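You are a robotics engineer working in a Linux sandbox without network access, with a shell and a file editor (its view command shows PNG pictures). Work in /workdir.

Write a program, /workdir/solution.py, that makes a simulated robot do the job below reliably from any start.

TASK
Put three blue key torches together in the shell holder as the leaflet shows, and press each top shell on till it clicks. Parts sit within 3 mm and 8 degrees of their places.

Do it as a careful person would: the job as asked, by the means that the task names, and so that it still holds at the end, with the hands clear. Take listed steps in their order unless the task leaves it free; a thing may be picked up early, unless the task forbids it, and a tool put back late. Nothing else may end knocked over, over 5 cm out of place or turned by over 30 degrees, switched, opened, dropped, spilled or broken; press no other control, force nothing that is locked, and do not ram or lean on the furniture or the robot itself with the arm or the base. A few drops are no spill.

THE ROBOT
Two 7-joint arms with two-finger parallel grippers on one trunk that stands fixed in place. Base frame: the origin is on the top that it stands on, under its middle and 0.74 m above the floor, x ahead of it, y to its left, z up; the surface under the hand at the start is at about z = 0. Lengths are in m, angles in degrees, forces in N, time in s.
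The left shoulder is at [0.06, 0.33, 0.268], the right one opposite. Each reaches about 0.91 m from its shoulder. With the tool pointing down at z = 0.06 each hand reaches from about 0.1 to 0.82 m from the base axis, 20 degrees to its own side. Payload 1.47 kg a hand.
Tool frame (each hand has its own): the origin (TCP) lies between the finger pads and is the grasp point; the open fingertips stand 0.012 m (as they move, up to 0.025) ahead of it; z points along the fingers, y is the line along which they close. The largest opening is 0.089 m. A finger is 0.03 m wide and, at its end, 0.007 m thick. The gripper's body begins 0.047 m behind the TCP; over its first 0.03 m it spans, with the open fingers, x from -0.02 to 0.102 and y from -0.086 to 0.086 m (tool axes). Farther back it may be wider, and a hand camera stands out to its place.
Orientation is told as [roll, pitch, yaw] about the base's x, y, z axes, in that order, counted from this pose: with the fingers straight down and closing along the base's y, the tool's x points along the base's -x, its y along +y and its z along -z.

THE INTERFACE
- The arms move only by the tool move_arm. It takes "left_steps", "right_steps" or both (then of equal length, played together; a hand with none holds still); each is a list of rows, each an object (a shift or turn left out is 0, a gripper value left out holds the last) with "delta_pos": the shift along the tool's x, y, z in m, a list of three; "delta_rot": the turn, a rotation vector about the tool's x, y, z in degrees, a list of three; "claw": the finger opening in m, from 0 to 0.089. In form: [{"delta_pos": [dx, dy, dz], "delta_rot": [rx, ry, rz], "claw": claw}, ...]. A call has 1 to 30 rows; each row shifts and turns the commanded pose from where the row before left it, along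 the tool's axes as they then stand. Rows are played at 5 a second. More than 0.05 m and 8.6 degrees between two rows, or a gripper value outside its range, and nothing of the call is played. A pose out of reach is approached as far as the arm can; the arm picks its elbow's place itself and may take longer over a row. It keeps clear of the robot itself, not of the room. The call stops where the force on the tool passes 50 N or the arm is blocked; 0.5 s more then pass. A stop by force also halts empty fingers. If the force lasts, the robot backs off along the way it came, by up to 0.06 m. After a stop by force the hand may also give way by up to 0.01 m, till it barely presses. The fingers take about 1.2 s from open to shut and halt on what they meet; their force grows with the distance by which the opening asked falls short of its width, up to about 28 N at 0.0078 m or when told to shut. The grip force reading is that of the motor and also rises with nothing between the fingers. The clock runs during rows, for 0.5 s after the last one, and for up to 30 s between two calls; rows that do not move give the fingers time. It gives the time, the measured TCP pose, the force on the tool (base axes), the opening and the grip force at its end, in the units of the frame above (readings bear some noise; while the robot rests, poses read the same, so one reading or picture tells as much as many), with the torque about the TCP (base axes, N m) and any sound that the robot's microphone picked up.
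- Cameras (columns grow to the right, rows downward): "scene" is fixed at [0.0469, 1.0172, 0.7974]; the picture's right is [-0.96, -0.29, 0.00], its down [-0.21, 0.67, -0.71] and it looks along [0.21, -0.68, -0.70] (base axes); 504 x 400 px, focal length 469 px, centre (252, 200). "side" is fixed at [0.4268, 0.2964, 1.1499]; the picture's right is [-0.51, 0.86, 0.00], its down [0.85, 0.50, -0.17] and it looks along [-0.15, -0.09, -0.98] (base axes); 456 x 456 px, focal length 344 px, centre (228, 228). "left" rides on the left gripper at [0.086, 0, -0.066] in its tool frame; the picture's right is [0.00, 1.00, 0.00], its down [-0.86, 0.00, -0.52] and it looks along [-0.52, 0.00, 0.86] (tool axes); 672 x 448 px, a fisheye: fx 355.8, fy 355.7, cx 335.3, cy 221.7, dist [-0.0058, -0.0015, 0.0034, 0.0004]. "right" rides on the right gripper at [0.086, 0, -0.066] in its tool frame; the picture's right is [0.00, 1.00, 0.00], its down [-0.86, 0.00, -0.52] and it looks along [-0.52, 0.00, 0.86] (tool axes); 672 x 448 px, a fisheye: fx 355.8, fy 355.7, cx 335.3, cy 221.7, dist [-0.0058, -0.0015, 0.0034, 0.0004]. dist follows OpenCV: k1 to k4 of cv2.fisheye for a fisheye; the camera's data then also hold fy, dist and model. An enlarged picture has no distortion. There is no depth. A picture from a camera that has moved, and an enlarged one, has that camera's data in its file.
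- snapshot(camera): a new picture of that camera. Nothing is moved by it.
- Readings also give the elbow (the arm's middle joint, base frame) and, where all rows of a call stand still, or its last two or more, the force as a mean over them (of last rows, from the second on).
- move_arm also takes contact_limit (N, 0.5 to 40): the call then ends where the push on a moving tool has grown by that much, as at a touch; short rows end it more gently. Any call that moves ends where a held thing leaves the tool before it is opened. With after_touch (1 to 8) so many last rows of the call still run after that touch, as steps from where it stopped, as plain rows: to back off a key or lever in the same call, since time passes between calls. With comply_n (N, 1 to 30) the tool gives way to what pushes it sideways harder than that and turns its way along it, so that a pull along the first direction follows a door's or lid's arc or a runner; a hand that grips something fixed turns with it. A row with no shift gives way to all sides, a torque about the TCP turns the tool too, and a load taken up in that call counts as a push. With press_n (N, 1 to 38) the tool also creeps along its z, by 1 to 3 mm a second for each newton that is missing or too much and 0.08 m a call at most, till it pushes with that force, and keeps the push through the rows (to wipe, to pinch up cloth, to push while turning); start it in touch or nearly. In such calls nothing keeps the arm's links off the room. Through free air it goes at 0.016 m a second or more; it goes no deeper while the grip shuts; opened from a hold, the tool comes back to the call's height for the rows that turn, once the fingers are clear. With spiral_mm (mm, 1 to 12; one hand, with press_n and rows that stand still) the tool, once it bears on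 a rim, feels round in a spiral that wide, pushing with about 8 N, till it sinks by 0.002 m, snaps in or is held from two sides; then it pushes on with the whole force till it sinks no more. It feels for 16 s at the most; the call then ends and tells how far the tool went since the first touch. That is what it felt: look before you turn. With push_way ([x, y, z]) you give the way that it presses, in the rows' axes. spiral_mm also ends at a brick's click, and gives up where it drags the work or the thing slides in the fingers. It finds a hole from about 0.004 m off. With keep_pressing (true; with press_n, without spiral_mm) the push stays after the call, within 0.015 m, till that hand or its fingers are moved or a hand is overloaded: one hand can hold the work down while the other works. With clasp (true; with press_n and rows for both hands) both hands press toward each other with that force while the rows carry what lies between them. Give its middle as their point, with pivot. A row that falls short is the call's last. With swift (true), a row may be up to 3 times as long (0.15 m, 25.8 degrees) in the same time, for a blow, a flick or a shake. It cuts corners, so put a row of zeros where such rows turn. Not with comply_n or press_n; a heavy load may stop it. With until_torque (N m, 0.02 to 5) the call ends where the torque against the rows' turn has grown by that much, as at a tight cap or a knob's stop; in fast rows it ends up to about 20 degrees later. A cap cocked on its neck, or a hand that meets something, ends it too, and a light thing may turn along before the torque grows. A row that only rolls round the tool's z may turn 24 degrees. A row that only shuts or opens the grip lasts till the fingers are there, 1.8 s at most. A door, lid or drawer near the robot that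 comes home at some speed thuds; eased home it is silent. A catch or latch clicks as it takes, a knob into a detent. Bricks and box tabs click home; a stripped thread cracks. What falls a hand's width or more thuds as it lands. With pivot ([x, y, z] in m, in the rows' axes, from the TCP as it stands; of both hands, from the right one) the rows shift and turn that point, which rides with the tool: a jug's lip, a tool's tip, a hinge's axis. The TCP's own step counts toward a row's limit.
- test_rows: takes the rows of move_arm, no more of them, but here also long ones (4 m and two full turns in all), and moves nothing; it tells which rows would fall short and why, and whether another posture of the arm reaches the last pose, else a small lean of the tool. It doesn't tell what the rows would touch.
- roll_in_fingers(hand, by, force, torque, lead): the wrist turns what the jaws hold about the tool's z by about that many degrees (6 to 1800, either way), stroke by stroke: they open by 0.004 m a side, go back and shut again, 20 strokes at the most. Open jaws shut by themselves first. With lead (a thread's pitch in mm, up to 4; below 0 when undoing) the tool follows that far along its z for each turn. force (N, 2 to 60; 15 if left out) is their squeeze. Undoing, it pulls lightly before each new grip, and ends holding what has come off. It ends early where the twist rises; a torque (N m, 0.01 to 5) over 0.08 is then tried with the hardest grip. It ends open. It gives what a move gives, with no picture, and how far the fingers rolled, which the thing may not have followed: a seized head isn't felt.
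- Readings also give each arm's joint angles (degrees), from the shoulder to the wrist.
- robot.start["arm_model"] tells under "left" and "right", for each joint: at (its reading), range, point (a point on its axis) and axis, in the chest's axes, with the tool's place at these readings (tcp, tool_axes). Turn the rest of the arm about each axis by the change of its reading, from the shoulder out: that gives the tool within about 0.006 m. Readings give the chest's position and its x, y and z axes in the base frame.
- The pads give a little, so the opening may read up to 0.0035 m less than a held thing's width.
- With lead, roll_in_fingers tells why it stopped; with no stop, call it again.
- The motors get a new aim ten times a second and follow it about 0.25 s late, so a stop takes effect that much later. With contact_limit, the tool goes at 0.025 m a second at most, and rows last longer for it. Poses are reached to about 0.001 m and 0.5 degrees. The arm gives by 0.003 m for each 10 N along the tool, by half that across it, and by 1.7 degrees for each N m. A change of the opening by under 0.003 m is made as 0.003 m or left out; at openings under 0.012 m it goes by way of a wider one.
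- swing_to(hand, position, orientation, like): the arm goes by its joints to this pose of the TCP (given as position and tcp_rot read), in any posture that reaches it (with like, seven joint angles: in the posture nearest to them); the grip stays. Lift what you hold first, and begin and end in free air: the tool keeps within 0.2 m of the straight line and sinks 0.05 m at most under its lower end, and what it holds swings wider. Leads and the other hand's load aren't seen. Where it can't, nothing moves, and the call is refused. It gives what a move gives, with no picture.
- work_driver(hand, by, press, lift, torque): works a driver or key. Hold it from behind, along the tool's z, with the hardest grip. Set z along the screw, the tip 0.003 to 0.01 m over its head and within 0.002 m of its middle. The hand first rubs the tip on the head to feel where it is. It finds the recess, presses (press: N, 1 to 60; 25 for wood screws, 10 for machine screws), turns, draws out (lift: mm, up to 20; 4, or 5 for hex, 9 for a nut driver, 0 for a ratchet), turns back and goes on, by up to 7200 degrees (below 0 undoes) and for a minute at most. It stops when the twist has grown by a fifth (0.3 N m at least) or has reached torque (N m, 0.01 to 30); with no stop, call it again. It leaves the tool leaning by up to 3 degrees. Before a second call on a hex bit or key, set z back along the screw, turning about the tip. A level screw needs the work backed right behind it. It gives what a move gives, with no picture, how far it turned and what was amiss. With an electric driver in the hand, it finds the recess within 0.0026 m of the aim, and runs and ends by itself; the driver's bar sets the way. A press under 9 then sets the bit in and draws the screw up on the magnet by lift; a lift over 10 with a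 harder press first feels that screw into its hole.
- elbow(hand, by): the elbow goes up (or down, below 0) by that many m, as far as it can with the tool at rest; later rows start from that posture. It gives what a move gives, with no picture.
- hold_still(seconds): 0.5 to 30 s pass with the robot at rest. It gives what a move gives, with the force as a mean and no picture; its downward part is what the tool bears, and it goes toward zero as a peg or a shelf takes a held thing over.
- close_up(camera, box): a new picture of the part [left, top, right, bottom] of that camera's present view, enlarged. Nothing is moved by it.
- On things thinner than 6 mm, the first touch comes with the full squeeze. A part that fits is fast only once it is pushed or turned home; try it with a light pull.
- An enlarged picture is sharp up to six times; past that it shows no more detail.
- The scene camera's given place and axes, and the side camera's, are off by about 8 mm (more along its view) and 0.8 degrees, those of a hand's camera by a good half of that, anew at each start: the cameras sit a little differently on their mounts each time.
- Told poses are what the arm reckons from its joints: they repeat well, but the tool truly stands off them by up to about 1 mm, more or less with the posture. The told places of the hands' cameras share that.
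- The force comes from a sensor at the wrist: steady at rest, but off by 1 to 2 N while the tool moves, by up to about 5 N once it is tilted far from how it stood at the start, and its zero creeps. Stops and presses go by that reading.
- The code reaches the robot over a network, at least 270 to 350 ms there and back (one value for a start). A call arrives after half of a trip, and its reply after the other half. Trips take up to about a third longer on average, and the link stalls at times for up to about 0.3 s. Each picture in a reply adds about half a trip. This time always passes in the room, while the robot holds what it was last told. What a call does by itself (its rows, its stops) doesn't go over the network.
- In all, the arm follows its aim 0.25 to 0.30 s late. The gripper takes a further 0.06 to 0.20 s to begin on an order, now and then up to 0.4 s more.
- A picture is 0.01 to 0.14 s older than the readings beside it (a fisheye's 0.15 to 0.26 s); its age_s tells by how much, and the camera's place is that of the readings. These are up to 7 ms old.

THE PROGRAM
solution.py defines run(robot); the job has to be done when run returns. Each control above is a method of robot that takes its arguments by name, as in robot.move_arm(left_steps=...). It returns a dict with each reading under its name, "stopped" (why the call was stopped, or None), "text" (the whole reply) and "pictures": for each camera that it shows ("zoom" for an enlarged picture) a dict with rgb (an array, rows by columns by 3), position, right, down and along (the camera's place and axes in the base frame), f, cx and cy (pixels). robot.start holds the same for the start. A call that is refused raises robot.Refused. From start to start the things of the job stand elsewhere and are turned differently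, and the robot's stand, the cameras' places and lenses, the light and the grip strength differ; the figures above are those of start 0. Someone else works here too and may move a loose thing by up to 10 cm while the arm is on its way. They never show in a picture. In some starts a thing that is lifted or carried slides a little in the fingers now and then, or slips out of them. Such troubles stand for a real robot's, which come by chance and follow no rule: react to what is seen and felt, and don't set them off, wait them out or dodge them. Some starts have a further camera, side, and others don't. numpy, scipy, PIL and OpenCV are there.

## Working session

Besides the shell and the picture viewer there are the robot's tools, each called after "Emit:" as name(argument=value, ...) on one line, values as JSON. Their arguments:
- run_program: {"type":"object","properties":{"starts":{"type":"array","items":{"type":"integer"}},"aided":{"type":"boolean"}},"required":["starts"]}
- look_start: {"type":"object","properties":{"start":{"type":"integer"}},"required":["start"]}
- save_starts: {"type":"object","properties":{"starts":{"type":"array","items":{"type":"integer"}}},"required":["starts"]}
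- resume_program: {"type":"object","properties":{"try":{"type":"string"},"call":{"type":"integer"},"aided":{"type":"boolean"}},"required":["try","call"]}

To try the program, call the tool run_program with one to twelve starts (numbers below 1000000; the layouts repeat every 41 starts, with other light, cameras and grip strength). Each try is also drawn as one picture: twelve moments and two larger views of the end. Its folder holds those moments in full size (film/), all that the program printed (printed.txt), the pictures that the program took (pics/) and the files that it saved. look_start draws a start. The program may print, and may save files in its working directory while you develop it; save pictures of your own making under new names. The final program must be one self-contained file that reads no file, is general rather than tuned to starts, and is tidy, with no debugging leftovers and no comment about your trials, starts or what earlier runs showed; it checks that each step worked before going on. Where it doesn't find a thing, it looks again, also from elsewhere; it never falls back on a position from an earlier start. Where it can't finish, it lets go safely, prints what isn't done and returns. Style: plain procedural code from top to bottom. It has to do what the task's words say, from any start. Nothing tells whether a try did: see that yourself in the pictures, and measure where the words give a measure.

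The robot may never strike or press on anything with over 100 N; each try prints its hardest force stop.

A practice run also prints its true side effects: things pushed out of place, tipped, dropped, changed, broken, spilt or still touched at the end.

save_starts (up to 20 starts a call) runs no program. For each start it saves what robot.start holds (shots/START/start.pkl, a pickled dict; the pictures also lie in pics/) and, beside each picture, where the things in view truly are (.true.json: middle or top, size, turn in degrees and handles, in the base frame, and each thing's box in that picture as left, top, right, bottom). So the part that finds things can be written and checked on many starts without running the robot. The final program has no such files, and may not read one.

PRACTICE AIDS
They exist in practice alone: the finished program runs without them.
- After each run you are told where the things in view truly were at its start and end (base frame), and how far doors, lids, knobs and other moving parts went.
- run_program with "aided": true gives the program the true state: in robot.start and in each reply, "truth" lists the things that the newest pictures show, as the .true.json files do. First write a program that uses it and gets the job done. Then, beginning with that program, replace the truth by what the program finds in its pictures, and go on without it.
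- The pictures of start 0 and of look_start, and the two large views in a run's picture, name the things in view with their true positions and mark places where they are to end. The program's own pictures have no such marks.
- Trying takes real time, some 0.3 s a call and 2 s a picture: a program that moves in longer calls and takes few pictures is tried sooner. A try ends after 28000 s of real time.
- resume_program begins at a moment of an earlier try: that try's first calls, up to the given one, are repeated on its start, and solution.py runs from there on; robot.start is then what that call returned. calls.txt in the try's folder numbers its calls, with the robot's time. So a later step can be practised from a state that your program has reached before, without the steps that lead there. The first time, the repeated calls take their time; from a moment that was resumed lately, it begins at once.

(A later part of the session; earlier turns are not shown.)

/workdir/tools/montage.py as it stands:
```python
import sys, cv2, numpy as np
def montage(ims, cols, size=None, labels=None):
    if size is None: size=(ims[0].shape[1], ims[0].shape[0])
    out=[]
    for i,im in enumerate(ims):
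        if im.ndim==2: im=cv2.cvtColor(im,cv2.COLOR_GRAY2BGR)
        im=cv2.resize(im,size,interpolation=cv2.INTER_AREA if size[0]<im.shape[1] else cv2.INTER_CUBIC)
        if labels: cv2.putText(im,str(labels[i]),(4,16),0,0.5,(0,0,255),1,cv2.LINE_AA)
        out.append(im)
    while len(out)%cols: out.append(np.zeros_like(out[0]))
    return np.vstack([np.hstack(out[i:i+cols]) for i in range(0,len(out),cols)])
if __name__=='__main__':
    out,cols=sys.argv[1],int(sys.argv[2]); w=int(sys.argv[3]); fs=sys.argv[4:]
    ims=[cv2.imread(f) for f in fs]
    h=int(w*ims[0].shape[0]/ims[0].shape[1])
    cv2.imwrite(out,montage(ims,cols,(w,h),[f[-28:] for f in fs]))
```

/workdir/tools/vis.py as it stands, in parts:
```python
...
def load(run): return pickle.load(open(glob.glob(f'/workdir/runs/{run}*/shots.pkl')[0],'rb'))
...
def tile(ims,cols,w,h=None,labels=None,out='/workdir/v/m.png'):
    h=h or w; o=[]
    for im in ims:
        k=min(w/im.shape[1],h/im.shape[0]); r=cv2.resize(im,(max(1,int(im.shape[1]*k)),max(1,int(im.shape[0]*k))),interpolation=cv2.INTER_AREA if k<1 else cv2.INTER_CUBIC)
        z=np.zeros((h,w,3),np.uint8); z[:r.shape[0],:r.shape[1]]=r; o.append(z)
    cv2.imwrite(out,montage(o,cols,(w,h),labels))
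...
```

View /workdir/v/m.png

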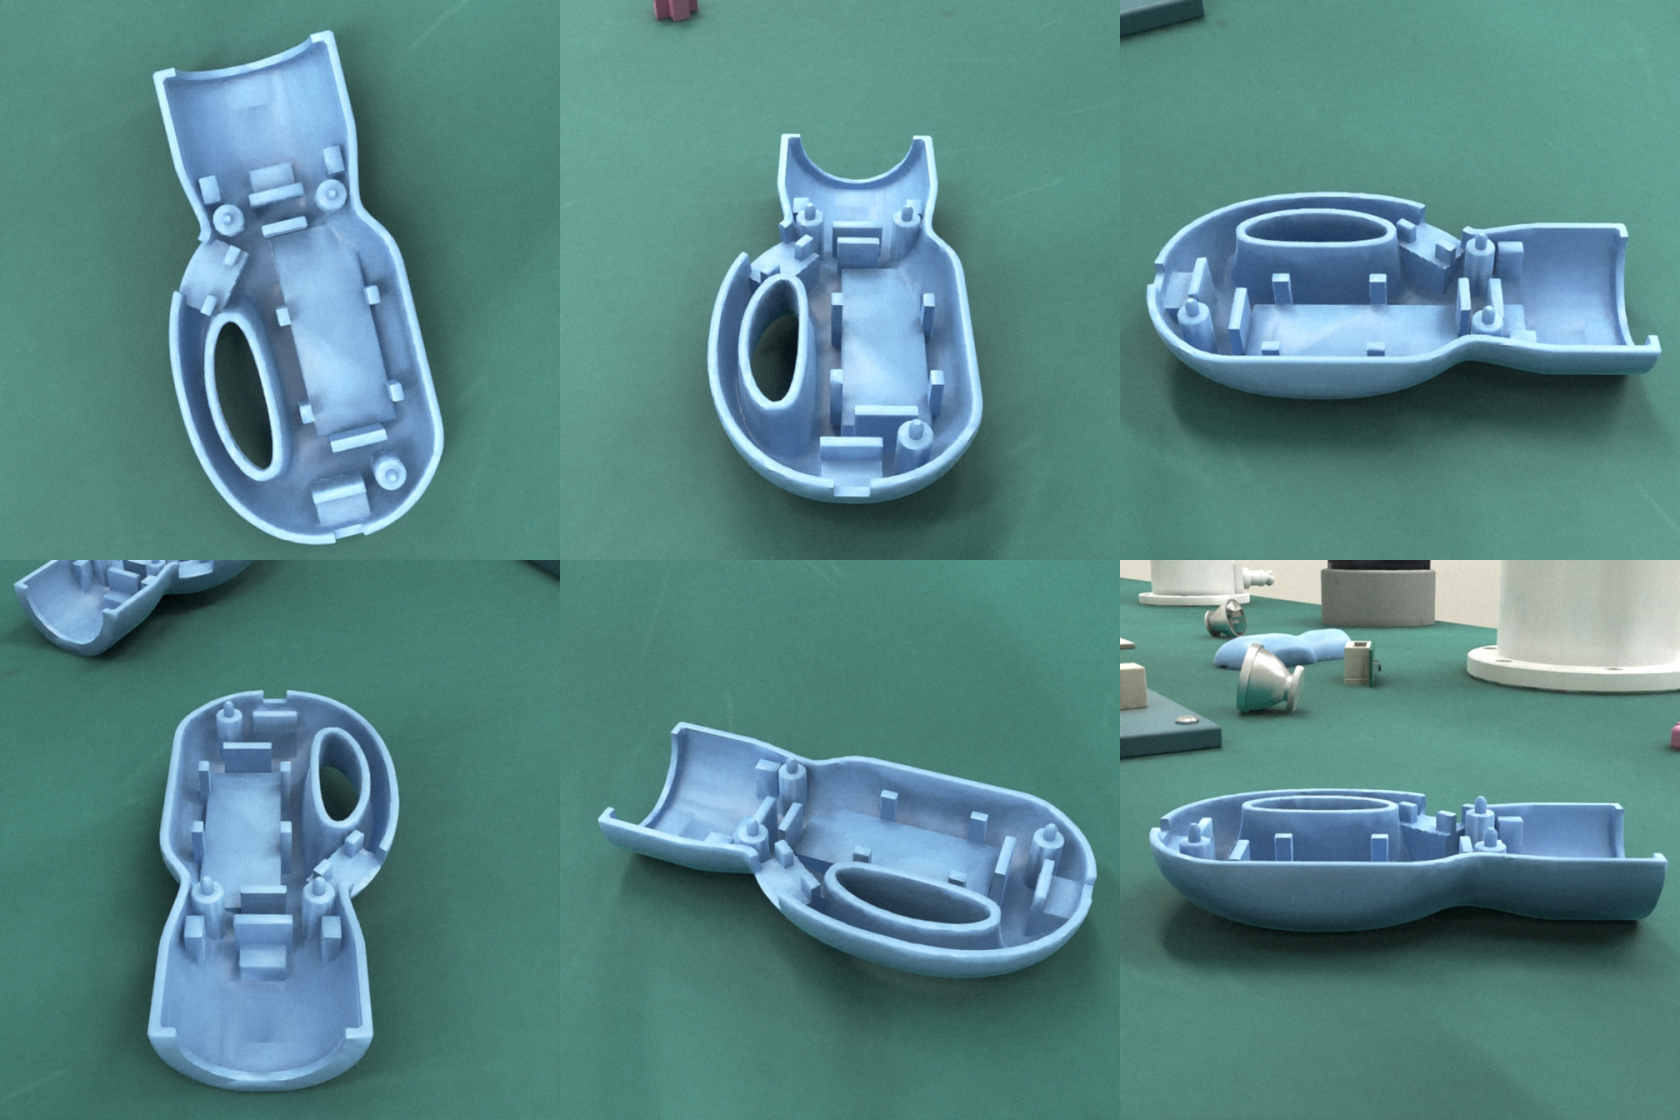

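View /workdir/start0/pics/000_side.png

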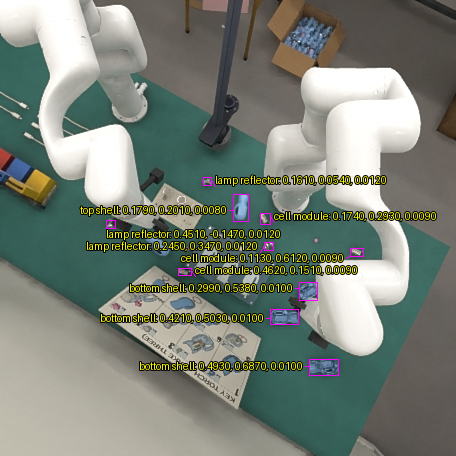

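```bash
cd /workdir; cat > tools/t1.py <<'E'
from vis import *
S=load('007')
print([(i,s['tag'],np.round(s['P'],3).tolist()) for i,s in enumerate(S)])
S6=load('006')
ims=[np.ascontiguousarray(s['rgb'][::-1,::-1,::-1]) for s in S[17:22]+[S6[8],S6[9],S6[10],S6[0]]]
tile(ims,3,500)
E
cd tools; python t1.py
```

```text
[(0, 'cell', [0.113, 0.612, 0.009]), (1, 'cell', [0.113, 0.612, 0.009]), (2, 'cell', [0.113, 0.612, 0.009]), (3, 'cell', [0.113, 0.612, 0.009]), (4, 'cell', [0.113, 0.612, 0.009]), (5, 'cell', [0.113, 0.612, 0.009]), (6, 'button', [0.161, 0.561, 0.004]), (7, 'button', [0.161, 0.561, 0.004]), (8, 'button', [0.161, 0.561, 0.004]), (9, 'button', [0.161, 0.561, 0.004]), (10, 'button', [0.161, 0.561, 0.004]), (11, 'ring', [0.268, 0.071, 0.013]), (12, 'ring', [0.268, 0.071, 0.013]), (13, 'ring', [0.268, 0.071, 0.013]), (14, 'ring', [0.268, 0.071, 0.013]), (15, 'ring', [0.268, 0.071, 0.013]), (16, 'tray', [0.285, 0.015, 0.005]), (17, 'top', [0.377, -0.003, 0.008]), (18, 'top', [0.377, -0.003, 0.008]), (19, 'top', [0.377, -0.003, 0.008]), (20, 'top', [0.377, -0.003, 0.008]), (21, 'top', [0.377, -0.003, 0.008]), (22, 'refl', [0.451, -0.147, 0.012]), (23, 'refl', [0.451, -0.147, 0.012]), (24, 'refl', [0.451, -0.147, 0.012]), (25, 'refl', [0.451, -0.147, 0.012]), (26, 'refl', [0.451, -0.147, 0.012]), (27, 'holderR', [0.38, 0.24, 0.008]), (28, 'holderR', [0.38, 0.24, 0.008]), (29, 'holderR', [0.38, 0.24, 0.008]), (30, 'holderR', [0.38, 0.24, 0.008]), (31, 'holderR', [0.38, 0.24, 0.008]), (32, 'holderR', [0.38, 0.24, 0.008]), (33, 'grip', [0.28, 0.22, 0.2]), (34, 'grip', [0.28, 0.22, 0.16]), (35, 'grip', [0.28, 0.22, 0.2]), (36, 'grip', [0.28, 0.22, 0.16]), (37, 'grip', [0.28, 0.22, 0.2]), (38, 'grip', [0.28, 0.22, 0.16]), (39, 'grip', [0.28, 0.22, 0.2]), (40, 'grip', [0.28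, 0.22, 0.16])]
```

View /workdir/v/m.png

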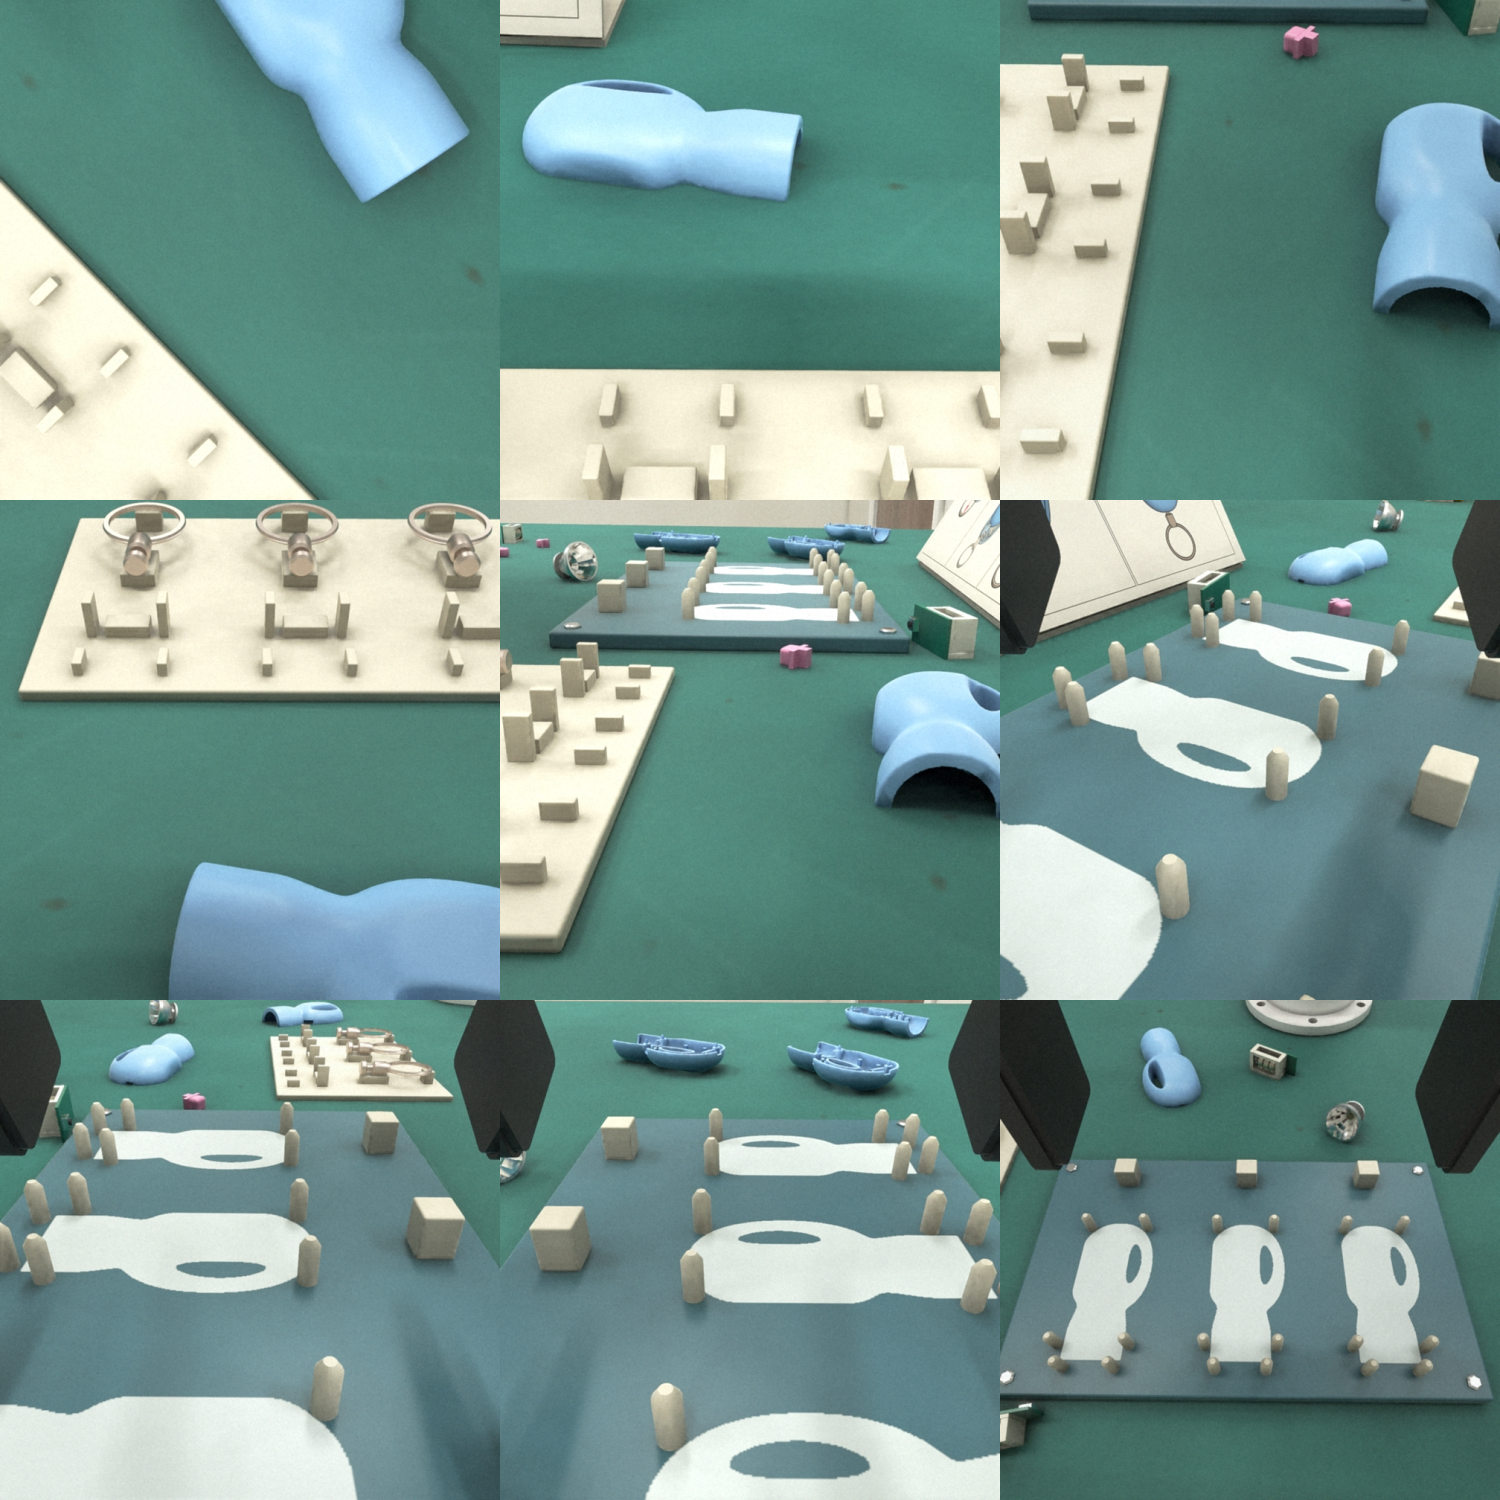

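```bash
cd /workdir; ls runs/003_start0 runs/004_start0 runs/005_start0; for r in 003 004 005; do echo == $r; (cat runs/${r}_start0/log.txt 2>/dev/null || cat runs/${r}_start0/printed.txt) | cut -c1-170 | head -70; done; python - <<'E'
import pickle,numpy as np
S=pickle.load(open('/workdir/runs/007_start0/shots.pkl','rb'))
for s in [S[0],S[33],S[34]]:
    print({k:(v if k not in('rgb','read') else getattr(v,'shape',None)) for k,v in s.items()}); print(s['read'])
st=pickle.load(open('/workdir/shots/0/start.pkl','rb')); print(st['arm_model']['left']); print({k:v for k,v in st['pictures']['left'].items() if k!='rgb'})
E
```

```text
runs/003_start0:
calls.txt
film
film.png
pics
printed.txt
solution.py

runs/004_start0:
calls.txt
film
film.png
pics
printed.txt
solution.py

runs/005_start0:
calls.txt
film
film.png
log.txt
pics
printed.txt
solution.py
== 003
go right [ 0.39 -0.1   0.33] [0. 0. 0.] -> [0.3908, -0.0997, 0.3301] [0.0, 0.0, 0.0] None [] 2.1
go left [0.42 0.27 0.28] [  0. -30.   0.] -> [0.4197, 0.2705, 0.2799] [0.3, -30.0, 0.1] None [] 4.1
go left [0.3991 0.275  0.1291] [ 0. 31.  0.] -> [0.3995, 0.2746, 0.1291] [-0.3, 31.0, -0.4] None [] 8.8
zoom [0.36  0.275 0.01 ] [207, 91, 465, 350] 2.36 times; it has an f, cx and cy of its own
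go left [0.3991 0.275  0.1291] [ 0. 31.  0.] -> [0.3993, 0.2747, 0.1293] [-0.2, 30.9, -0.2] None [] 10.2
zoom [0.36  0.275 0.01 ] [126, 10, 546, 431] 1.20 times; it has an f, cx and cy of its own
go left [0.4601 0.503  0.1291] [ 0. 31.  0.] -> [0.4597, 0.503, 0.1296] [0.1, 31.1, 0.1] None [] 12.6
zoom [0.421 0.503 0.01 ] [254, 142, 415, 303] 4.03 times; it has an f, cx and cy of its own
go left [0.3381 0.538  0.1291] [ 0. 31.  0.] -> [0.3375, 0.5382, 0.1295] [0.2, 30.8, 0.2] None [] 14.5
zoom [0.299 0.538 0.01 ] [253, 141, 415, 302] 4.00 times; it has an f, cx and cy of its own
go left [0.2841 0.347  0.1311] [ 0. 31.  0.] -> [0.2839, 0.3468, 0.1317] [0.1, 30.9, 0.1] None [] 16.8
zoom [0.245 0.347 0.012] [295, 181, 375, 262] 7.05 times; it has an f, cx and cy of its own
go left [0.2001 0.561  0.1231] [ 0. 31.  0.] -> [0.2001, 0.5612, 0.1232] [-0.5, 31.1, -0.3] None [] 19.2
zoom [0.161 0.561 0.004] [312, 197, 360, 246] 7.05 times; it has an f, cx and cy of its own
go left [0.386 0.55  0.33 ] [0. 0. 0.] -> [0.3882, 0.5488, 0.3287] [0.4, 0.5, 0.2] None [] 21.9
go right [0.3071 0.015  0.1321] [ 0. 31.  0.] -> [0.3076, 0.0135, 0.1324] [-0.1, 30.9, 0.0] None [] 24.6
zoom [0.268 0.015 0.013] [273, 155, 402, 285] 5.04 times; it has an f, cx and cy of its own
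go right [0.3071 0.015  0.1321] [ 0. 31.  0.] -> [0.3074, 0.0154, 0.1323] [-0.1, 30.9, -0.1] None [] 26.1
zoom [0.268 0.015 0.013] [173, 59, 496, 382] 1.78 times; it has an f, cx and cy of its own
go right [0.4341 0.118  0.1231] [ 0. 31.  0.] -> [0.4334, 0.1181, 0.1218] [0.2, 31.2, 0.2] None [] 28.3
zoom [0.395 0.118 0.004] [310, 199, 359, 247] 7.05 times; it has an f, cx and cy of its own
go right [0.5011 0.151  0.1281] [ 0. 31.  0.] -> [0.4712, 0.1354, 0.1254] [-0.1, 30.9, -0.1] None [] 30.2
zoom [0.462 0.151 0.009] [320, 229, 401, 310] 7.05 times; it has an f, cx and cy of its own
go right [ 0.4901 -0.147   0.1311] [ 0. 31.  0.] -> [0.4888, -0.1468, 0.1316] [0.0, 30.9, 0.0] None [] 33.1
zoom [ 0.451 -0.147  0.012] [294, 183, 375, 263] 7.05 times; it has an f, cx and cy of its own
go right [0.2505 0.015  0.1182] [0. 0. 0.] -> [0.2506, 0.0149, 0.1196] [0.0, 0.2, 0.1] None [] 35.8
zoom [0.268 0.015 0.013] [264, 150, 406, 291] 4.61 times; it has an f, cx and cy of its own
go right [0.3775 0.118  0.1092] [0. 0. 0.] -> [0.3778, 0.1177, 0.1084] [0.2, 0.0, 0.1] None [] 38.6
zoom [0.395 0.118 0.004] [308, 195, 361, 248] 7.05 times; it has an f, cx and cy of its own
go right [0.3325 0.19   0.1152] [0. 0. 0.] -> [0.3342, 0.1906, 0.1157] [0.0, 0.0, -0.4] None [] 40.3
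zoom [0.35 0.19 0.01] [191, 76, 477, 361] 2.08 times; it has an f, cx and cy of its own
go right [ 0.4335 -0.147   0.1172] [0. 0. 0.] -> [0.4342, -0.1467, 0.1166] [0.1, 0.0, 0.3] None [] 43.9
zoom [ 0.451 -0.147  0.012] [289, 176, 378, 265] 7.05 times; it has an f, cx and cy of its own
== 004
cmd [0.25 0.65 0.15] err [ 0.4 -0.6  1.3] [0. 0. 0.] None 2.7 0.0888 [-0.1, 0.2, -0.1]
   hold err [ 0.3 -0.5  1.3] [0. 0. 0.] 4.0 [0.0, 0.1, 0.1]
   hold err [ 0.3 -0.5  1.3] [0. 0. 0.] 5.8 [0.0, 0.2, -0.3]
cmd [0.35 0.65 0.1 ] err [-1.3  0.9  0.3] [0. 0. 0.] None 8.0 0.0888 [0.0, 0.3, 0.0]
   hold err [-1.2  0.9  0.3] [0. 0. 0.] 9.2 [0.1, 0.2, -0.2]
cmd [0.25 0.65 0.1 ] err [-0.9  0.2  0.7] [ 0.2  -0.09 -0.3 ] None 12.4 0.0888 [-0.2, 0.3, 0.4]
   hold err [-0.9  0.1  0.6] [ 0.2  -0.09 -0.3 ] 13.7 [-0.3, 0.1, 0.4]
cmd [0.2503 0.65   0.1   ] err [0.  0.4 0.7] [ 0.2  -0.09 -0.3 ] None 14.7 0.0888 [-0.3, 0.2, 0.5]
cmd [0.2506 0.65   0.1   ] err [-0.4  0.4  0.7] [ 0.2  -0.09 -0.3 ] None 15.7 0.0888 [-0.4, 0.2, 0.5]
cmd [0.2509 0.65   0.1   ] err [-0.7  0.4  0.7] [ 0.2  -0.09 -0.3 ] None 16.8 0.0888 [-0.2, 0.4, 0.4]
cmd [0.2512 0.65   0.1   ] err [0.2 0.  0.7] [ 0.2  -0.09 -0.3 ] None 17.8 0.0888 [-0.2, 0.3, 0.3]
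cmd [0.2512 0.6497 0.1   ] err [0.1 0.3 0.7] [ 0.2  -0.09 -0.3 ] None 18.8 0.0888 [-0.3, 0.4, 0.1]
cmd [0.2512 0.6494 0.1   ] err [0.1 0.6 0.7] [ 0.2  -0.09 -0.3 ] None 19.8 0.0888 [-0.3, 0.3, 0.1]
cmd [0.2512 0.6491 0.1   ] err [-0.8  0.4  0.4] [ 0.21 -0.09  0.1 ] None 20.8 0.0888 [-0.4, 0.4, 0.1]
cmd [0.2512 0.6488 0.1   ] err [-0.9  0.7  0.4] [ 0.21 -0.09  0.1 ] None 21.8 0.0888 [-0.3, 0.5, 0.2]
cmd [0.2512 0.6488 0.0997] err [-0.9  0.7  0.7] [ 0.21 -0.09  0.1 ] None 22.8 0.0888 [-0.2, 0.4, 0.1]
cmd [0.2512 0.6488 0.0994] err [-0.9  0.7  1. ] [ 0.21 -0.09  0.1 ] None 23.8 0.0888 [-0.4, 0.3, 0.2]
cmd [0.2512 0.6488 0.0991] err [-0.8  0.5  0.5] [ 0.21 -0.09  0.1 ] None 24.8 0.0888 [-0.2, 0.3, 0.2]
cmd [0.2512 0.6488 0.0991] err [-0.8  0.5  0.5] [ 0.21 -0.09 -0.2 ] None 25.9 0.0888 [-0.1, 0.4, 0.1]
cmd [0.2512 0.6488 0.0991] err [-0.8  0.5  0.4] [ 0.21 -0.09  0.  ] None 26.9 0.0888 [-0.3, 0.4, 0.3]
cmd [0.2512 0.6488 0.0991] err [-0.8  0.5  0.4] [ 0.21 -0.09 -0.3 ] None 27.9 0.0888 [-0.2, 0.4, 0.3]
cmd [0.28 0.68 0.04] err [-0.7  0.2 -0.1] [0.1 0.  0.1] None 30.5 0.0888 [-0.3, 0.1, 0.2]
real 9.47547197341919
0.089 0.0888 [0.2795, 0.6799, 0.0124] [0.0, 0.3, 0.4] stopped in row 29 (left hand): the force on the tool changed by as much as was asked; the commanded pose now lies on
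     [0.2795, 0.6798, 0.0124] [0.0, 0.0, 0.3] [-0.01, 0.02, 0.0] 0.1
cmd [0.28  0.68  0.035] err [-0.4  0.4 -0.1] [0.1 0.  0.1] None 41.1 0.0888 [0.1, 0.1, 0.0]
0.07 0.07 [0.2801, 0.6807, 0.0189] [0.1, 0.2, 0.7] stopped in row 19 (left hand): the force on the tool changed by as much as was asked; the commanded pose now lies on th
     [0.2801, 0.6807, 0.0189] [0.1, 0.1, 0.7] [-0.06, 0.04, 0.0] 0.2
cmd [0.28  0.68  0.035] err [-0.5 -0.4 -0.2] [ 0.1 -0.  -0.4] None 50.0 0.07 [0.0, 0.1, 0.1]
0.05 0.0501 [0.2801, 0.6796, 0.0231] [0.1, 0.2, 0.5] stopped in row 14 (left hand): the force on the tool changed by as much as was asked; the commanded pose now lies on 
     [0.2801, 0.6797, 0.0231] [0.2, 0.4, 0.6] [-0.07, 0.01, 0.01] 0.8
cmd [0.28  0.68  0.035] err [-0.8  0.4 -0.5] [0.1 0.  0.1] None 57.9 0.0501 [0.0, 0.4, 0.0]
0.04 0.04 [0.2799, 0.6804, 0.0243] [0.1, 0.3, 0.6] stopped in row 13 (left hand): the force on the tool changed by as much as was asked; the commanded pose now lies on th
     [0.2799, 0.6804, 0.0243] [-0.1, 0.1, 0.4] [-0.03, -0.02, 0.0] 0.0
cmd [0.28  0.68  0.035] err [-0.6 -0.4  0.1] [0.1 0.  0.1] None 65.4 0.04 [0.2, 0.3, 0.0]
0.03 0.03 [0.2802, 0.6796, 0.0252] [-0.2, 0.1, 0.5] stopped in row 12 (left hand): the force on the tool changed by as much as was asked; the commanded pose now lies on t
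     [0.2802, 0.6796, 0.0252] [-0.1, 0.1, 0.3] [-0.04, -0.01, 0.01] 0.2
cmd [0.28  0.68  0.035] err [-0.2  0.2  0. ] [0.1 0.  0.1] None 72.9 0.03 [-0.1, 0.3, 0.0]
0.02 0.0199 [0.2796, 0.6804, 0.0253] [-0.1, 0.0, 0.7] stopped in row 13 (left hand): the force on the tool changed by as much as was asked; the commanded pose now lies on
     [0.2796, 0.6806, 0.0253] [0.1, 0.0, 0.4] [-0.02, 0.02, -0.01] 0.6
cmd [0.28  0.68  0.035] err [ 0.1 -0.2  0.4] [0.1 0.  0.1] None 80.5 0.0199 [-0.2, 0.2, 0.4]
0.012 0.012 [0.2801, 0.6801, 0.0254] [-0.2, -0.1, 0.7] stopped in row 12 (left hand): the force on the tool changed by as much as was asked; the commanded pose now lies o
     [0.2802, 0.6802, 0.0254] [-0.2, 0.1, 0.5] [-0.03, -0.02, 0.0] 0.1
cmd [0.28  0.68  0.035] err [-0.9 -0.8  0. ] [-0.4 -0.1 -0.4] None 87.9 0.012 [0.0, 0.0, 0.1]
0.006 0.0059 [0.2798, 0.6797, 0.025] [0.2, 0.1, 0.5] stopped in row 13 (left hand): the force on the tool changed by as much as was asked; the commanded pose now lies on 
     [0.2797, 0.6797, 0.025] [0.1, 0.2, 0.6] [-0.02, 0.0, 0.0] 0.0
cmd [0.28  0.68  0.035] err [-0.4 -0.5 -0.3] [0.  0.  0.1] None 95.5 0.0059 [-0.1, 0.2, 0.0]
0.0 0.0 [0.2802, 0.68, 0.0246] [-0.1, -0.5, 0.9] stopped in row 13 (left hand): the force on the tool changed by as much as was asked; the commanded pose now lies on the 
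     [0.2803, 0.6801, 0.0246] [0.3, -0.1, 0.4] [0.02, 0.04, 0.0] 22.7
cmd [0.28  0.68  0.035] err [ 0.  -0.5 -0.5] [0.1 0.  0.1] None 102.9 0.0 [0.0, 0.2, 0.3]
time: 101.7
left_position: [0.2803, 0.6801, 0.0246]
left_tcp_rot: [0.0, 0.0, 0.1]
left_contact_force: [0.3, -0.1, 0.4]
left_mean force: [0.12, -0.17, 0.54]
left_torque: [0.02, 0.04, 0.0]
left_finger_gap: 0.0
left_grasp_force: 22.7
left_joint angles: [-42.5, 12.9, -14.5, 140.8, 7.1, 26.8, 117.1]
left_elbow: [0.1359, 0.418, 0.5419]
right_position: [0.3904, 0.0294, 0.3131]
right_tcp_rot: [0.1, 0.0, 0.0]
right_contact_force: [0.1, -0.2, 0.0]
right_mean force: [0.14, -0.2, 0.05]
right_torque: [0.03, 0.02, -0.01]
right_finger_gap: 0.0888
right_grasp_force: 0.0
right_joint angles: [41.2, 1.6, 6.3, 101.1, -0.2, 77.3, -132.5]
right_elbow: [0.1019, -0.286, 0.5592]
chest position: [0.0, -0.0, 0.2679]
== 005
[360. 270.  90.] err [ 1.3 -0.5  0.7] [0. 0. 0.] [-24.8, -21.6, 39.2, 159.5, 21.4, 39.5, 175.6]
3mm steps
[360. 270.  87.] err [ 1.2 -0.5  0.3] [0. 0. 0.] [-25.0, -20.9, 39.5, 159.7, 21.3, 38.7, 175.7]
[360. 270.  84.] err [ 1.1 -0.5  0.1] [0. 0. 0.] [-25.2, -20.3, 39.8, 159.9, 21.1, 37.9, 175.9]
[360. 270.  81.] err [ 1.   0.6 -0.2] [0. 0. 0.] [-25.5, -19.6, 40.0, 160.1, 20.9, 37.1, 175.9]
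[360. 270.  78.] err [ 0.5 -0.3  0.5] [0. 0. 0.] [-25.5, -19.2, 40.3, 160.3, 20.9, 36.4, 176.1]
[360. 270.  75.] err [ 0.8 -0.1  0.2] [ 0.  -0.1  0. ] [-27.4, -18.9, 42.4, 160.4, 21.9, 35.7, 175.5]
[360. 270.  72.] err [ 0.4 -0.4 -0.8] [0. 0. 0.] [-27.6, -18.0, 42.8, 160.6, 21.6, 34.8, 175.7]
1mm steps
[360. 270.  71.] err [ 0.6 -0.4 -0.4] [0. 0. 0.] [-27.7, -17.8, 42.9, 160.6, 21.5, 34.4, 175.8]
[360. 270.  70.] err [ 0.6 -0.2 -0.7] [0. 0. 0.] [-27.8, -17.5, 43.0, 160.7, 21.4, 34.2, 175.9]
[360. 270.  69.] err [ 0.5 -0.2  0.3] [0. 0. 0.] [-27.8, -17.5, 43.0, 160.7, 21.4, 34.2, 175.9]
[360. 270.  68.] err [ 0.5 -0.1  0.4] [0. 0. 0.] [-27.9, -17.3, 43.1, 160.7, 21.3, 33.9, 176.0]
[360. 270.  67.] err [ 0.4 -0.1  0.5] [0. 0. 0.] [-28.0, -17.0, 43.2, 160.8, 21.2, 33.6, 176.1]
[360. 270.  66.] err [ 0.2 -0.1  0.2] [0. 0. 0.] [-28.1, -16.8, 43.3, 160.9, 21.1, 33.3, 176.2]
6mm in 0.5 mm rows
[360. 270.  60.] err [ 0.3  0.2 -0.5] [0. 0. 0.] [-30.6, -15.5, 46.1, 161.1, 21.5, 31.6, 175.9]
[360. 270.  54.] err [0.3 0.2 0.1] [0. 0. 0.] [-33.3, -14.6, 49.1, 161.2, 22.1, 30.3, 175.5]
[360. 270.  48.] err [ 0.3  0.1 -0.4] [0. 0. 0.] [-36.1, -13.2, 52.0, 161.4, 22.0, 28.6, 175.6]
dither up/down 3
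[360.2 270.   48. ] err [-0.1  0.  -0.1] [0. 0. 0.] [-35.9, -13.3, 51.9, 161.4, 22.1, 28.7, 175.6]
[360.4 270.   48. ] err [0.4 0.4 0.2] [0. 0. 0.] [-36.0, -13.3, 51.9, 161.3, 22.0, 28.8, 175.6]
[360.6 270.   48. ] err [ 0.   0.4 -0.1] [0. 0. 0.] [-36.1, -13.2, 51.9, 161.3, 22.0, 28.7, 175.6]
[360.8 270.   48. ] err [0.6 0.3 0.2] [0. 0. 0.] [-36.2, -13.1, 51.9, 161.2, 21.8, 28.7, 175.7]
[360.8 270.  148. ] err [-0.4  0.   0.1] [ 0.  -0.2  0. ] [-29.0, -33.8, 40.1, 155.0, 26.0, 54.8, 170.4]
[ 350. -100.   90.] err [  4.  147.6  22. ] [ 0.1  0.1 -0. ] [-51.3, -69.2, 81.3, 133.2, 68.9, 82.0, 175.5]
3mm steps
[ 350. -100.   87.] err [  4.1 147.5  22.8] [0.  0.  0.1] [-51.3, -69.2, 81.6, 133.3, 69.2, 81.7, 175.4]
[ 350. -100.   84.] err [  4.1 147.3  22.7] [0.1 0.  0. ] [-51.3, -69.3, 82.1, 133.5, 69.6, 81.4, 175.4]
[ 350. -100.   81.] err [  4.2 147.8  22.7] [0.1 0.  0. ] [-51.4, -69.4, 82.6, 133.6, 69.9, 81.1, 175.3]
[ 350. -100.   78.] err [  4.3 147.5  22.5] [0.1 0.  0. ] [-51.5, -69.5, 83.1, 133.7, 70.3, 80.8, 175.2]
[ 350. -100.   75.] err [  4.2 147.3  22.5] [0. 0. 0.] [-51.6, -69.5, 83.5, 133.8, 70.7, 80.5, 175.1]
[ 350. -100.   72.] err [  4.1 147.7  22.2] [0.  0.1 0. ] [-51.5, -67.9, 84.5, 134.1, 70.1, 78.7, 175.4]
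1mm steps
[ 350. -100.   71.] err [  4.1 147.4  22.4] [0.1 0.  0. ] [-51.5, -67.9, 84.6, 134.1, 70.2, 78.6, 175.4]
[ 350. -100.   70.] err [  4.  147.7  22.6] [0. 0. 0.] [-51.5, -67.9, 84.7, 134.2, 70.4, 78.4, 175.4]
[ 350. -100.   69.] err [  4.1 147.7  22.3] [0. 0. 0.] [-51.5, -68.0, 84.9, 134.2, 70.5, 78.3, 175.3]
[ 350. -100.   68.] err [  4.  147.7  22.2] [0. 0. 0.] [-51.5, -68.0, 85.1, 134.2, 70.6, 78.2, 175.3]
[ 350. -100.   67.] err [  4.1 148.   23.2] [0. 0. 0.] [-51.5, -68.0, 85.1, 134.3, 70.6, 78.2, 175.3]
[ 350. -100.   66.] err [  4.1 147.5  23. ] [0. 0. 0.] [-51.6, -68.0, 85.3, 134.3, 70.8, 78.1, 175.3]
6mm in 0.5 mm rows
[ 350. -100.   60.] err [  4.3 148.   22.2] [0.1 0.  0. ] [-51.8, -68.2, 86.4, 134.5, 71.6, 77.4, 175.1]
[ 350. -100.   54.] err [  4.8 147.7  23.2] [0.1 0.  0. ] [-52.0, -66.9, 87.6, 134.7, 71.5, 75.6, 175.2]
[ 350. -100.   48.] err [  4.5 148.   22.3] [0. 0. 0.] [-52.3, -67.0, 88.6, 134.9, 72.4, 75.0, 174.9]
dither up/down 3
[ 350.2 -100.    48. ] err [  5.  147.4  22.9] [0. 0. 0.] [-52.4, -67.0, 88.6, 134.7, 72.3, 75.0, 175.0]
[ 350.4 -100.    48. ] err [  4.9 147.7  23.1] [0. 0. 0.] [-52.4, -66.9, 88.6, 134.7, 72.2, 74.9, 175.0]
[ 350.6 -100.    48. ] err [  4.7 147.9  23. ] [0. 0. 0.] [-52.4, -66.9, 88.6, 134.8, 72.2, 74.9, 175.0]
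[ 350.8 -100.    48. ] err [  4.8 147.9  23.1] [0. 0. 0.] [-52.4, -65.8, 88.9, 134.8, 71.6, 73.9, 175.2]
[ 350.8 -100.   148. ] err [  4.3 148.2 -32.8] [ 0.1 -0.1  0. ] [-51.4, -69.2, 80.9, 133.1, 68.6, 82.2, 175.4]
{'position': array([0.1132, 0.6123, 0.1798]), 'right': array([4.528e-01, 8.916e-01, 7.000e-04]), 'down': array([ 0.8916, -0.4528,  0.0027]), 'along': array([ 2.8e-03, -7.0e-04, -1.0e+00]), 'f': 2176.7, 'cx': 344.1, 'cy': 346.6, 'age_s': 0.238, 'rgb': (672, 672, 3), 'tag': 'cell', 'hand': 'left', 'P': [0.113, 0.612, 0.009], 'read': None}
{'stopped': None, 'time': 16.0, 'left_position': [0.1485, 0.5943, 0.0792], 'left_tcp_rot': [0.0, 31.0, -26.9], 'left_contact_force': [-0.2, 0.1, 0.4], 'left_mean force': [-0.11, 0.21, -0.24], 'left_torque': [-0.03, -0.03, 0.02], 'left_finger_gap': 0.0888, 'left_grasp_force': 0.1, 'left_joint angles': [-62.7, -15.4, 10.4, 162.7, -40.1, 46.1, 132.1], 'left_elbow': [0.0558, 0.301, 0.5641], 'right_position': [0.3, -0.4996, 0.3], 'right_tcp_rot': [0.2, 0.0, 150.0], 'right_contact_force': [-0.2, 0.1, 0.0], 'right_mean force': [-0.1, 0.06, -0.05], 'right_torque': [0.01, -0.02, -0.01], 'right_finger_gap': 0.0888, 'right_grasp_force': 0.0, 'right_joint angles': [-17.6, -37.9, -13.0, 137.3, -8.2, 80.0, 3.5], 'right_elbow': [-0.0769, -0.299, 0.531], "left joints allow a turn about the tool's z of": [310.0, -100.0], 'chest position': [0.0, -0.0, 0.2679], 'chest axes': [[1.0, 0.0, 0.0], [0.0, 1.0, 0.0], [0.0, 0.0, 1.0]]}
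{'position': array([ 0.2804, -0.06  ,  0.1586]), 'right': array([-1.    ,  0.004 , -0.0034]), 'down': array([-3.4e-03,  8.0e-04,  1.0e+00]), 'along': array([ 4.e-03,  1.e+00, -8.e-04]), 'f': 613.9, 'cx': 335.3, 'cy': 213.6, 'age_s': 0.22, 'rgb': (672, 672, 3), 'tag': 'grip', 'hand': 'right', 'P': array([0.28, 0.22, 0.2 ]), 'read': None}
{'stopped': None, 'time': 185.4, 'left_position': [0.2804, 0.2204, 0.1586], 'left_tcp_rot': [0.2, 0.0, 90.1], 'left_contact_force': [0.0, 0.2, 0.1], 'left_mean force': [-0.08, 0.12, 0.12], 'left_torque': [-0.03, 0.01, 0.0], 'left_finger_gap': 0.03, 'left_grasp_force': 0.1, 'left_joint angles': [57.5, -49.1, -30.9, 163.3, -25.4, 63.9, -41.9], 'left_elbow': [-0.02, 0.506, 0.4941], 'right_position': [0.28, 0.0413, 0.1982], 'right_tcp_rot': [-0.4, -58.8, 90.1], 'right_contact_force': [0.6, -0.5, 0.2], 'right_mean force': [0.71, -0.55, 0.14], 'right_torque': [-0.04, 0.06, 0.08], 'right_finger_gap': 0.0888, 'right_grasp_force': 0.1, 'right_joint angles': [-10.6, -35.7, 54.2, 157.8, 108.2, 62.0, 59.7], 'right_elbow': [-0.0761, -0.261, 0.5241], "left joints allow a turn about the tool's z of": [180.0, -290.0], 'chest position': [0.0, -0.0, 0.2679], 'chest axes': [[1.0, 0.0, 0.0], [0.0, 1.0, 0.0], [0.0, 0.0, 1.0]]}
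{'position': array([ 0.2804, -0.06  ,  0.1586]), 'right': array([-1.    ,  0.004 , -0.0034]), 'down': array([-3.4e-03,  8.0e-04,  1.0e+00]), 'along': array([ 4.e-03,  1.e+00, -8.e-04]), 'f': 1827.6, 'cx': 332.2, 'cy': 328.9, 'age_s': 0.194, 'rgb': (672, 672, 3), 'tag': 'grip', 'hand': 'right', 'P': array([0.28, 0.22, 0.16]), 'read': None}
{'stopped': None, 'time': 185.4, 'left_position': [0.2804, 0.2204, 0.1586], 'left_tcp_rot': [0.2, 0.0, 90.1], 'left_contact_force': [0.0, 0.2, 0.1], 'left_mean force': [-0.08, 0.12, 0.12], 'left_torque': [-0.03, 0.01, 0.0], 'left_finger_gap': 0.03, 'left_grasp_force': 0.1, 'left_joint angles': [57.5, -49.1, -30.9, 163.3, -25.4, 63.9, -41.9], 'left_elbow': [-0.02, 0.506, 0.4941], 'right_position': [0.28, 0.0413, 0.1982], 'right_tcp_rot': [-0.4, -58.8, 90.1], 'right_contact_force': [0.6, -0.5, 0.2], 'right_mean force': [0.71, -0.55, 0.14], 'right_torque': [-0.04, 0.06, 0.08], 'right_finger_gap': 0.0888, 'right_grasp_force': 0.1, 'right_joint angles': [-10.6, -35.7, 54.2, 157.8, 108.2, 62.0, 59.7], 'right_elbow': [-0.0761, -0.261, 0.5241], "left joints allow a turn about the tool's z of": [180.0, -290.0], 'chest position': [0.0, -0.0, 0.2679], 'chest axes': [[1.0, 0.0, 0.0], [0.0, 1.0, 0.0], [0.0, 0.0, 1.0]]}
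{'at': [-34.87, -20.72, 4.78, 121.68, 1.7, 78.95, 149.26], 'range': [[-175.0, 175.0], [-116.0, 118.0], [-175.0, 175.0], [-3.0, 181.0], [-175.0, 175.0], [-95.0, 178.0], [-175.0, 175.0]], 'point': [[0.06, 0.33, 0.0], [0.06, 0.33, 0.0], [-0.025, 0.2707, 0.2741], [0.0176, 0.2951, 0.2926], [0.3205, 0.4725, 0.3031], [0.3205, 0.4725, 0.3031], [0.3859, 0.5113, 0.2062]], 'axis': [[0.0, 0.0, -1.0], [-0.5717, 0.8205, 0.0], [0.2903, 0.2022, -0.9353], [-0.5058, 0.8622, 0.0295], [-0.8438, -0.5015, 0.1912], [-0.5109, 0.8597, 0.0003], [-0.0003, -0.0005, 1.0]], 'slides': [False, False, False, False, False, False, False], 'tcp': [0.3859, 0.5114, 0.0564], 'tool_axes': [[-1.0, 0.0002, -0.0003], [0.0002, 1.0, 0.0005], [0.0003, 0.0005, -1.0]]}
{'position': array([0.2999, 0.5118, 0.3899]), 'right': array([4.0e-04, 1.0e+00, 1.3e-03]), 'down': array([ 0.8559, -0.001 ,  0.5173]), 'along': array([ 0.5173,  0.0009, -0.8559]), 'f': 355.8, 'cx': 335.3, 'cy': 221.7, 'fy': 355.7, 'dist': array([-0.0058, -0.0015,  0.0034,  0.0004]), 'model': 'fisheye', 'age_s': 0.228}
```

```bash
cd /workdir; cat > tools/t1.py <<'E'
from vis import *
ims=[]
for n in [0,1,2,3,4,5]:
    st=pickle.load(open(f'/workdir/shots/{n}/start.pkl','rb'))
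    for h in ['left','right']:
        ims.append(np.ascontiguousarray(st['pictures'][h]['rgb'][::-1,::-1,::-1]))
tile(ims,3,600,400)
E
cd tools; python t1.py
```

```text
(no output)
```

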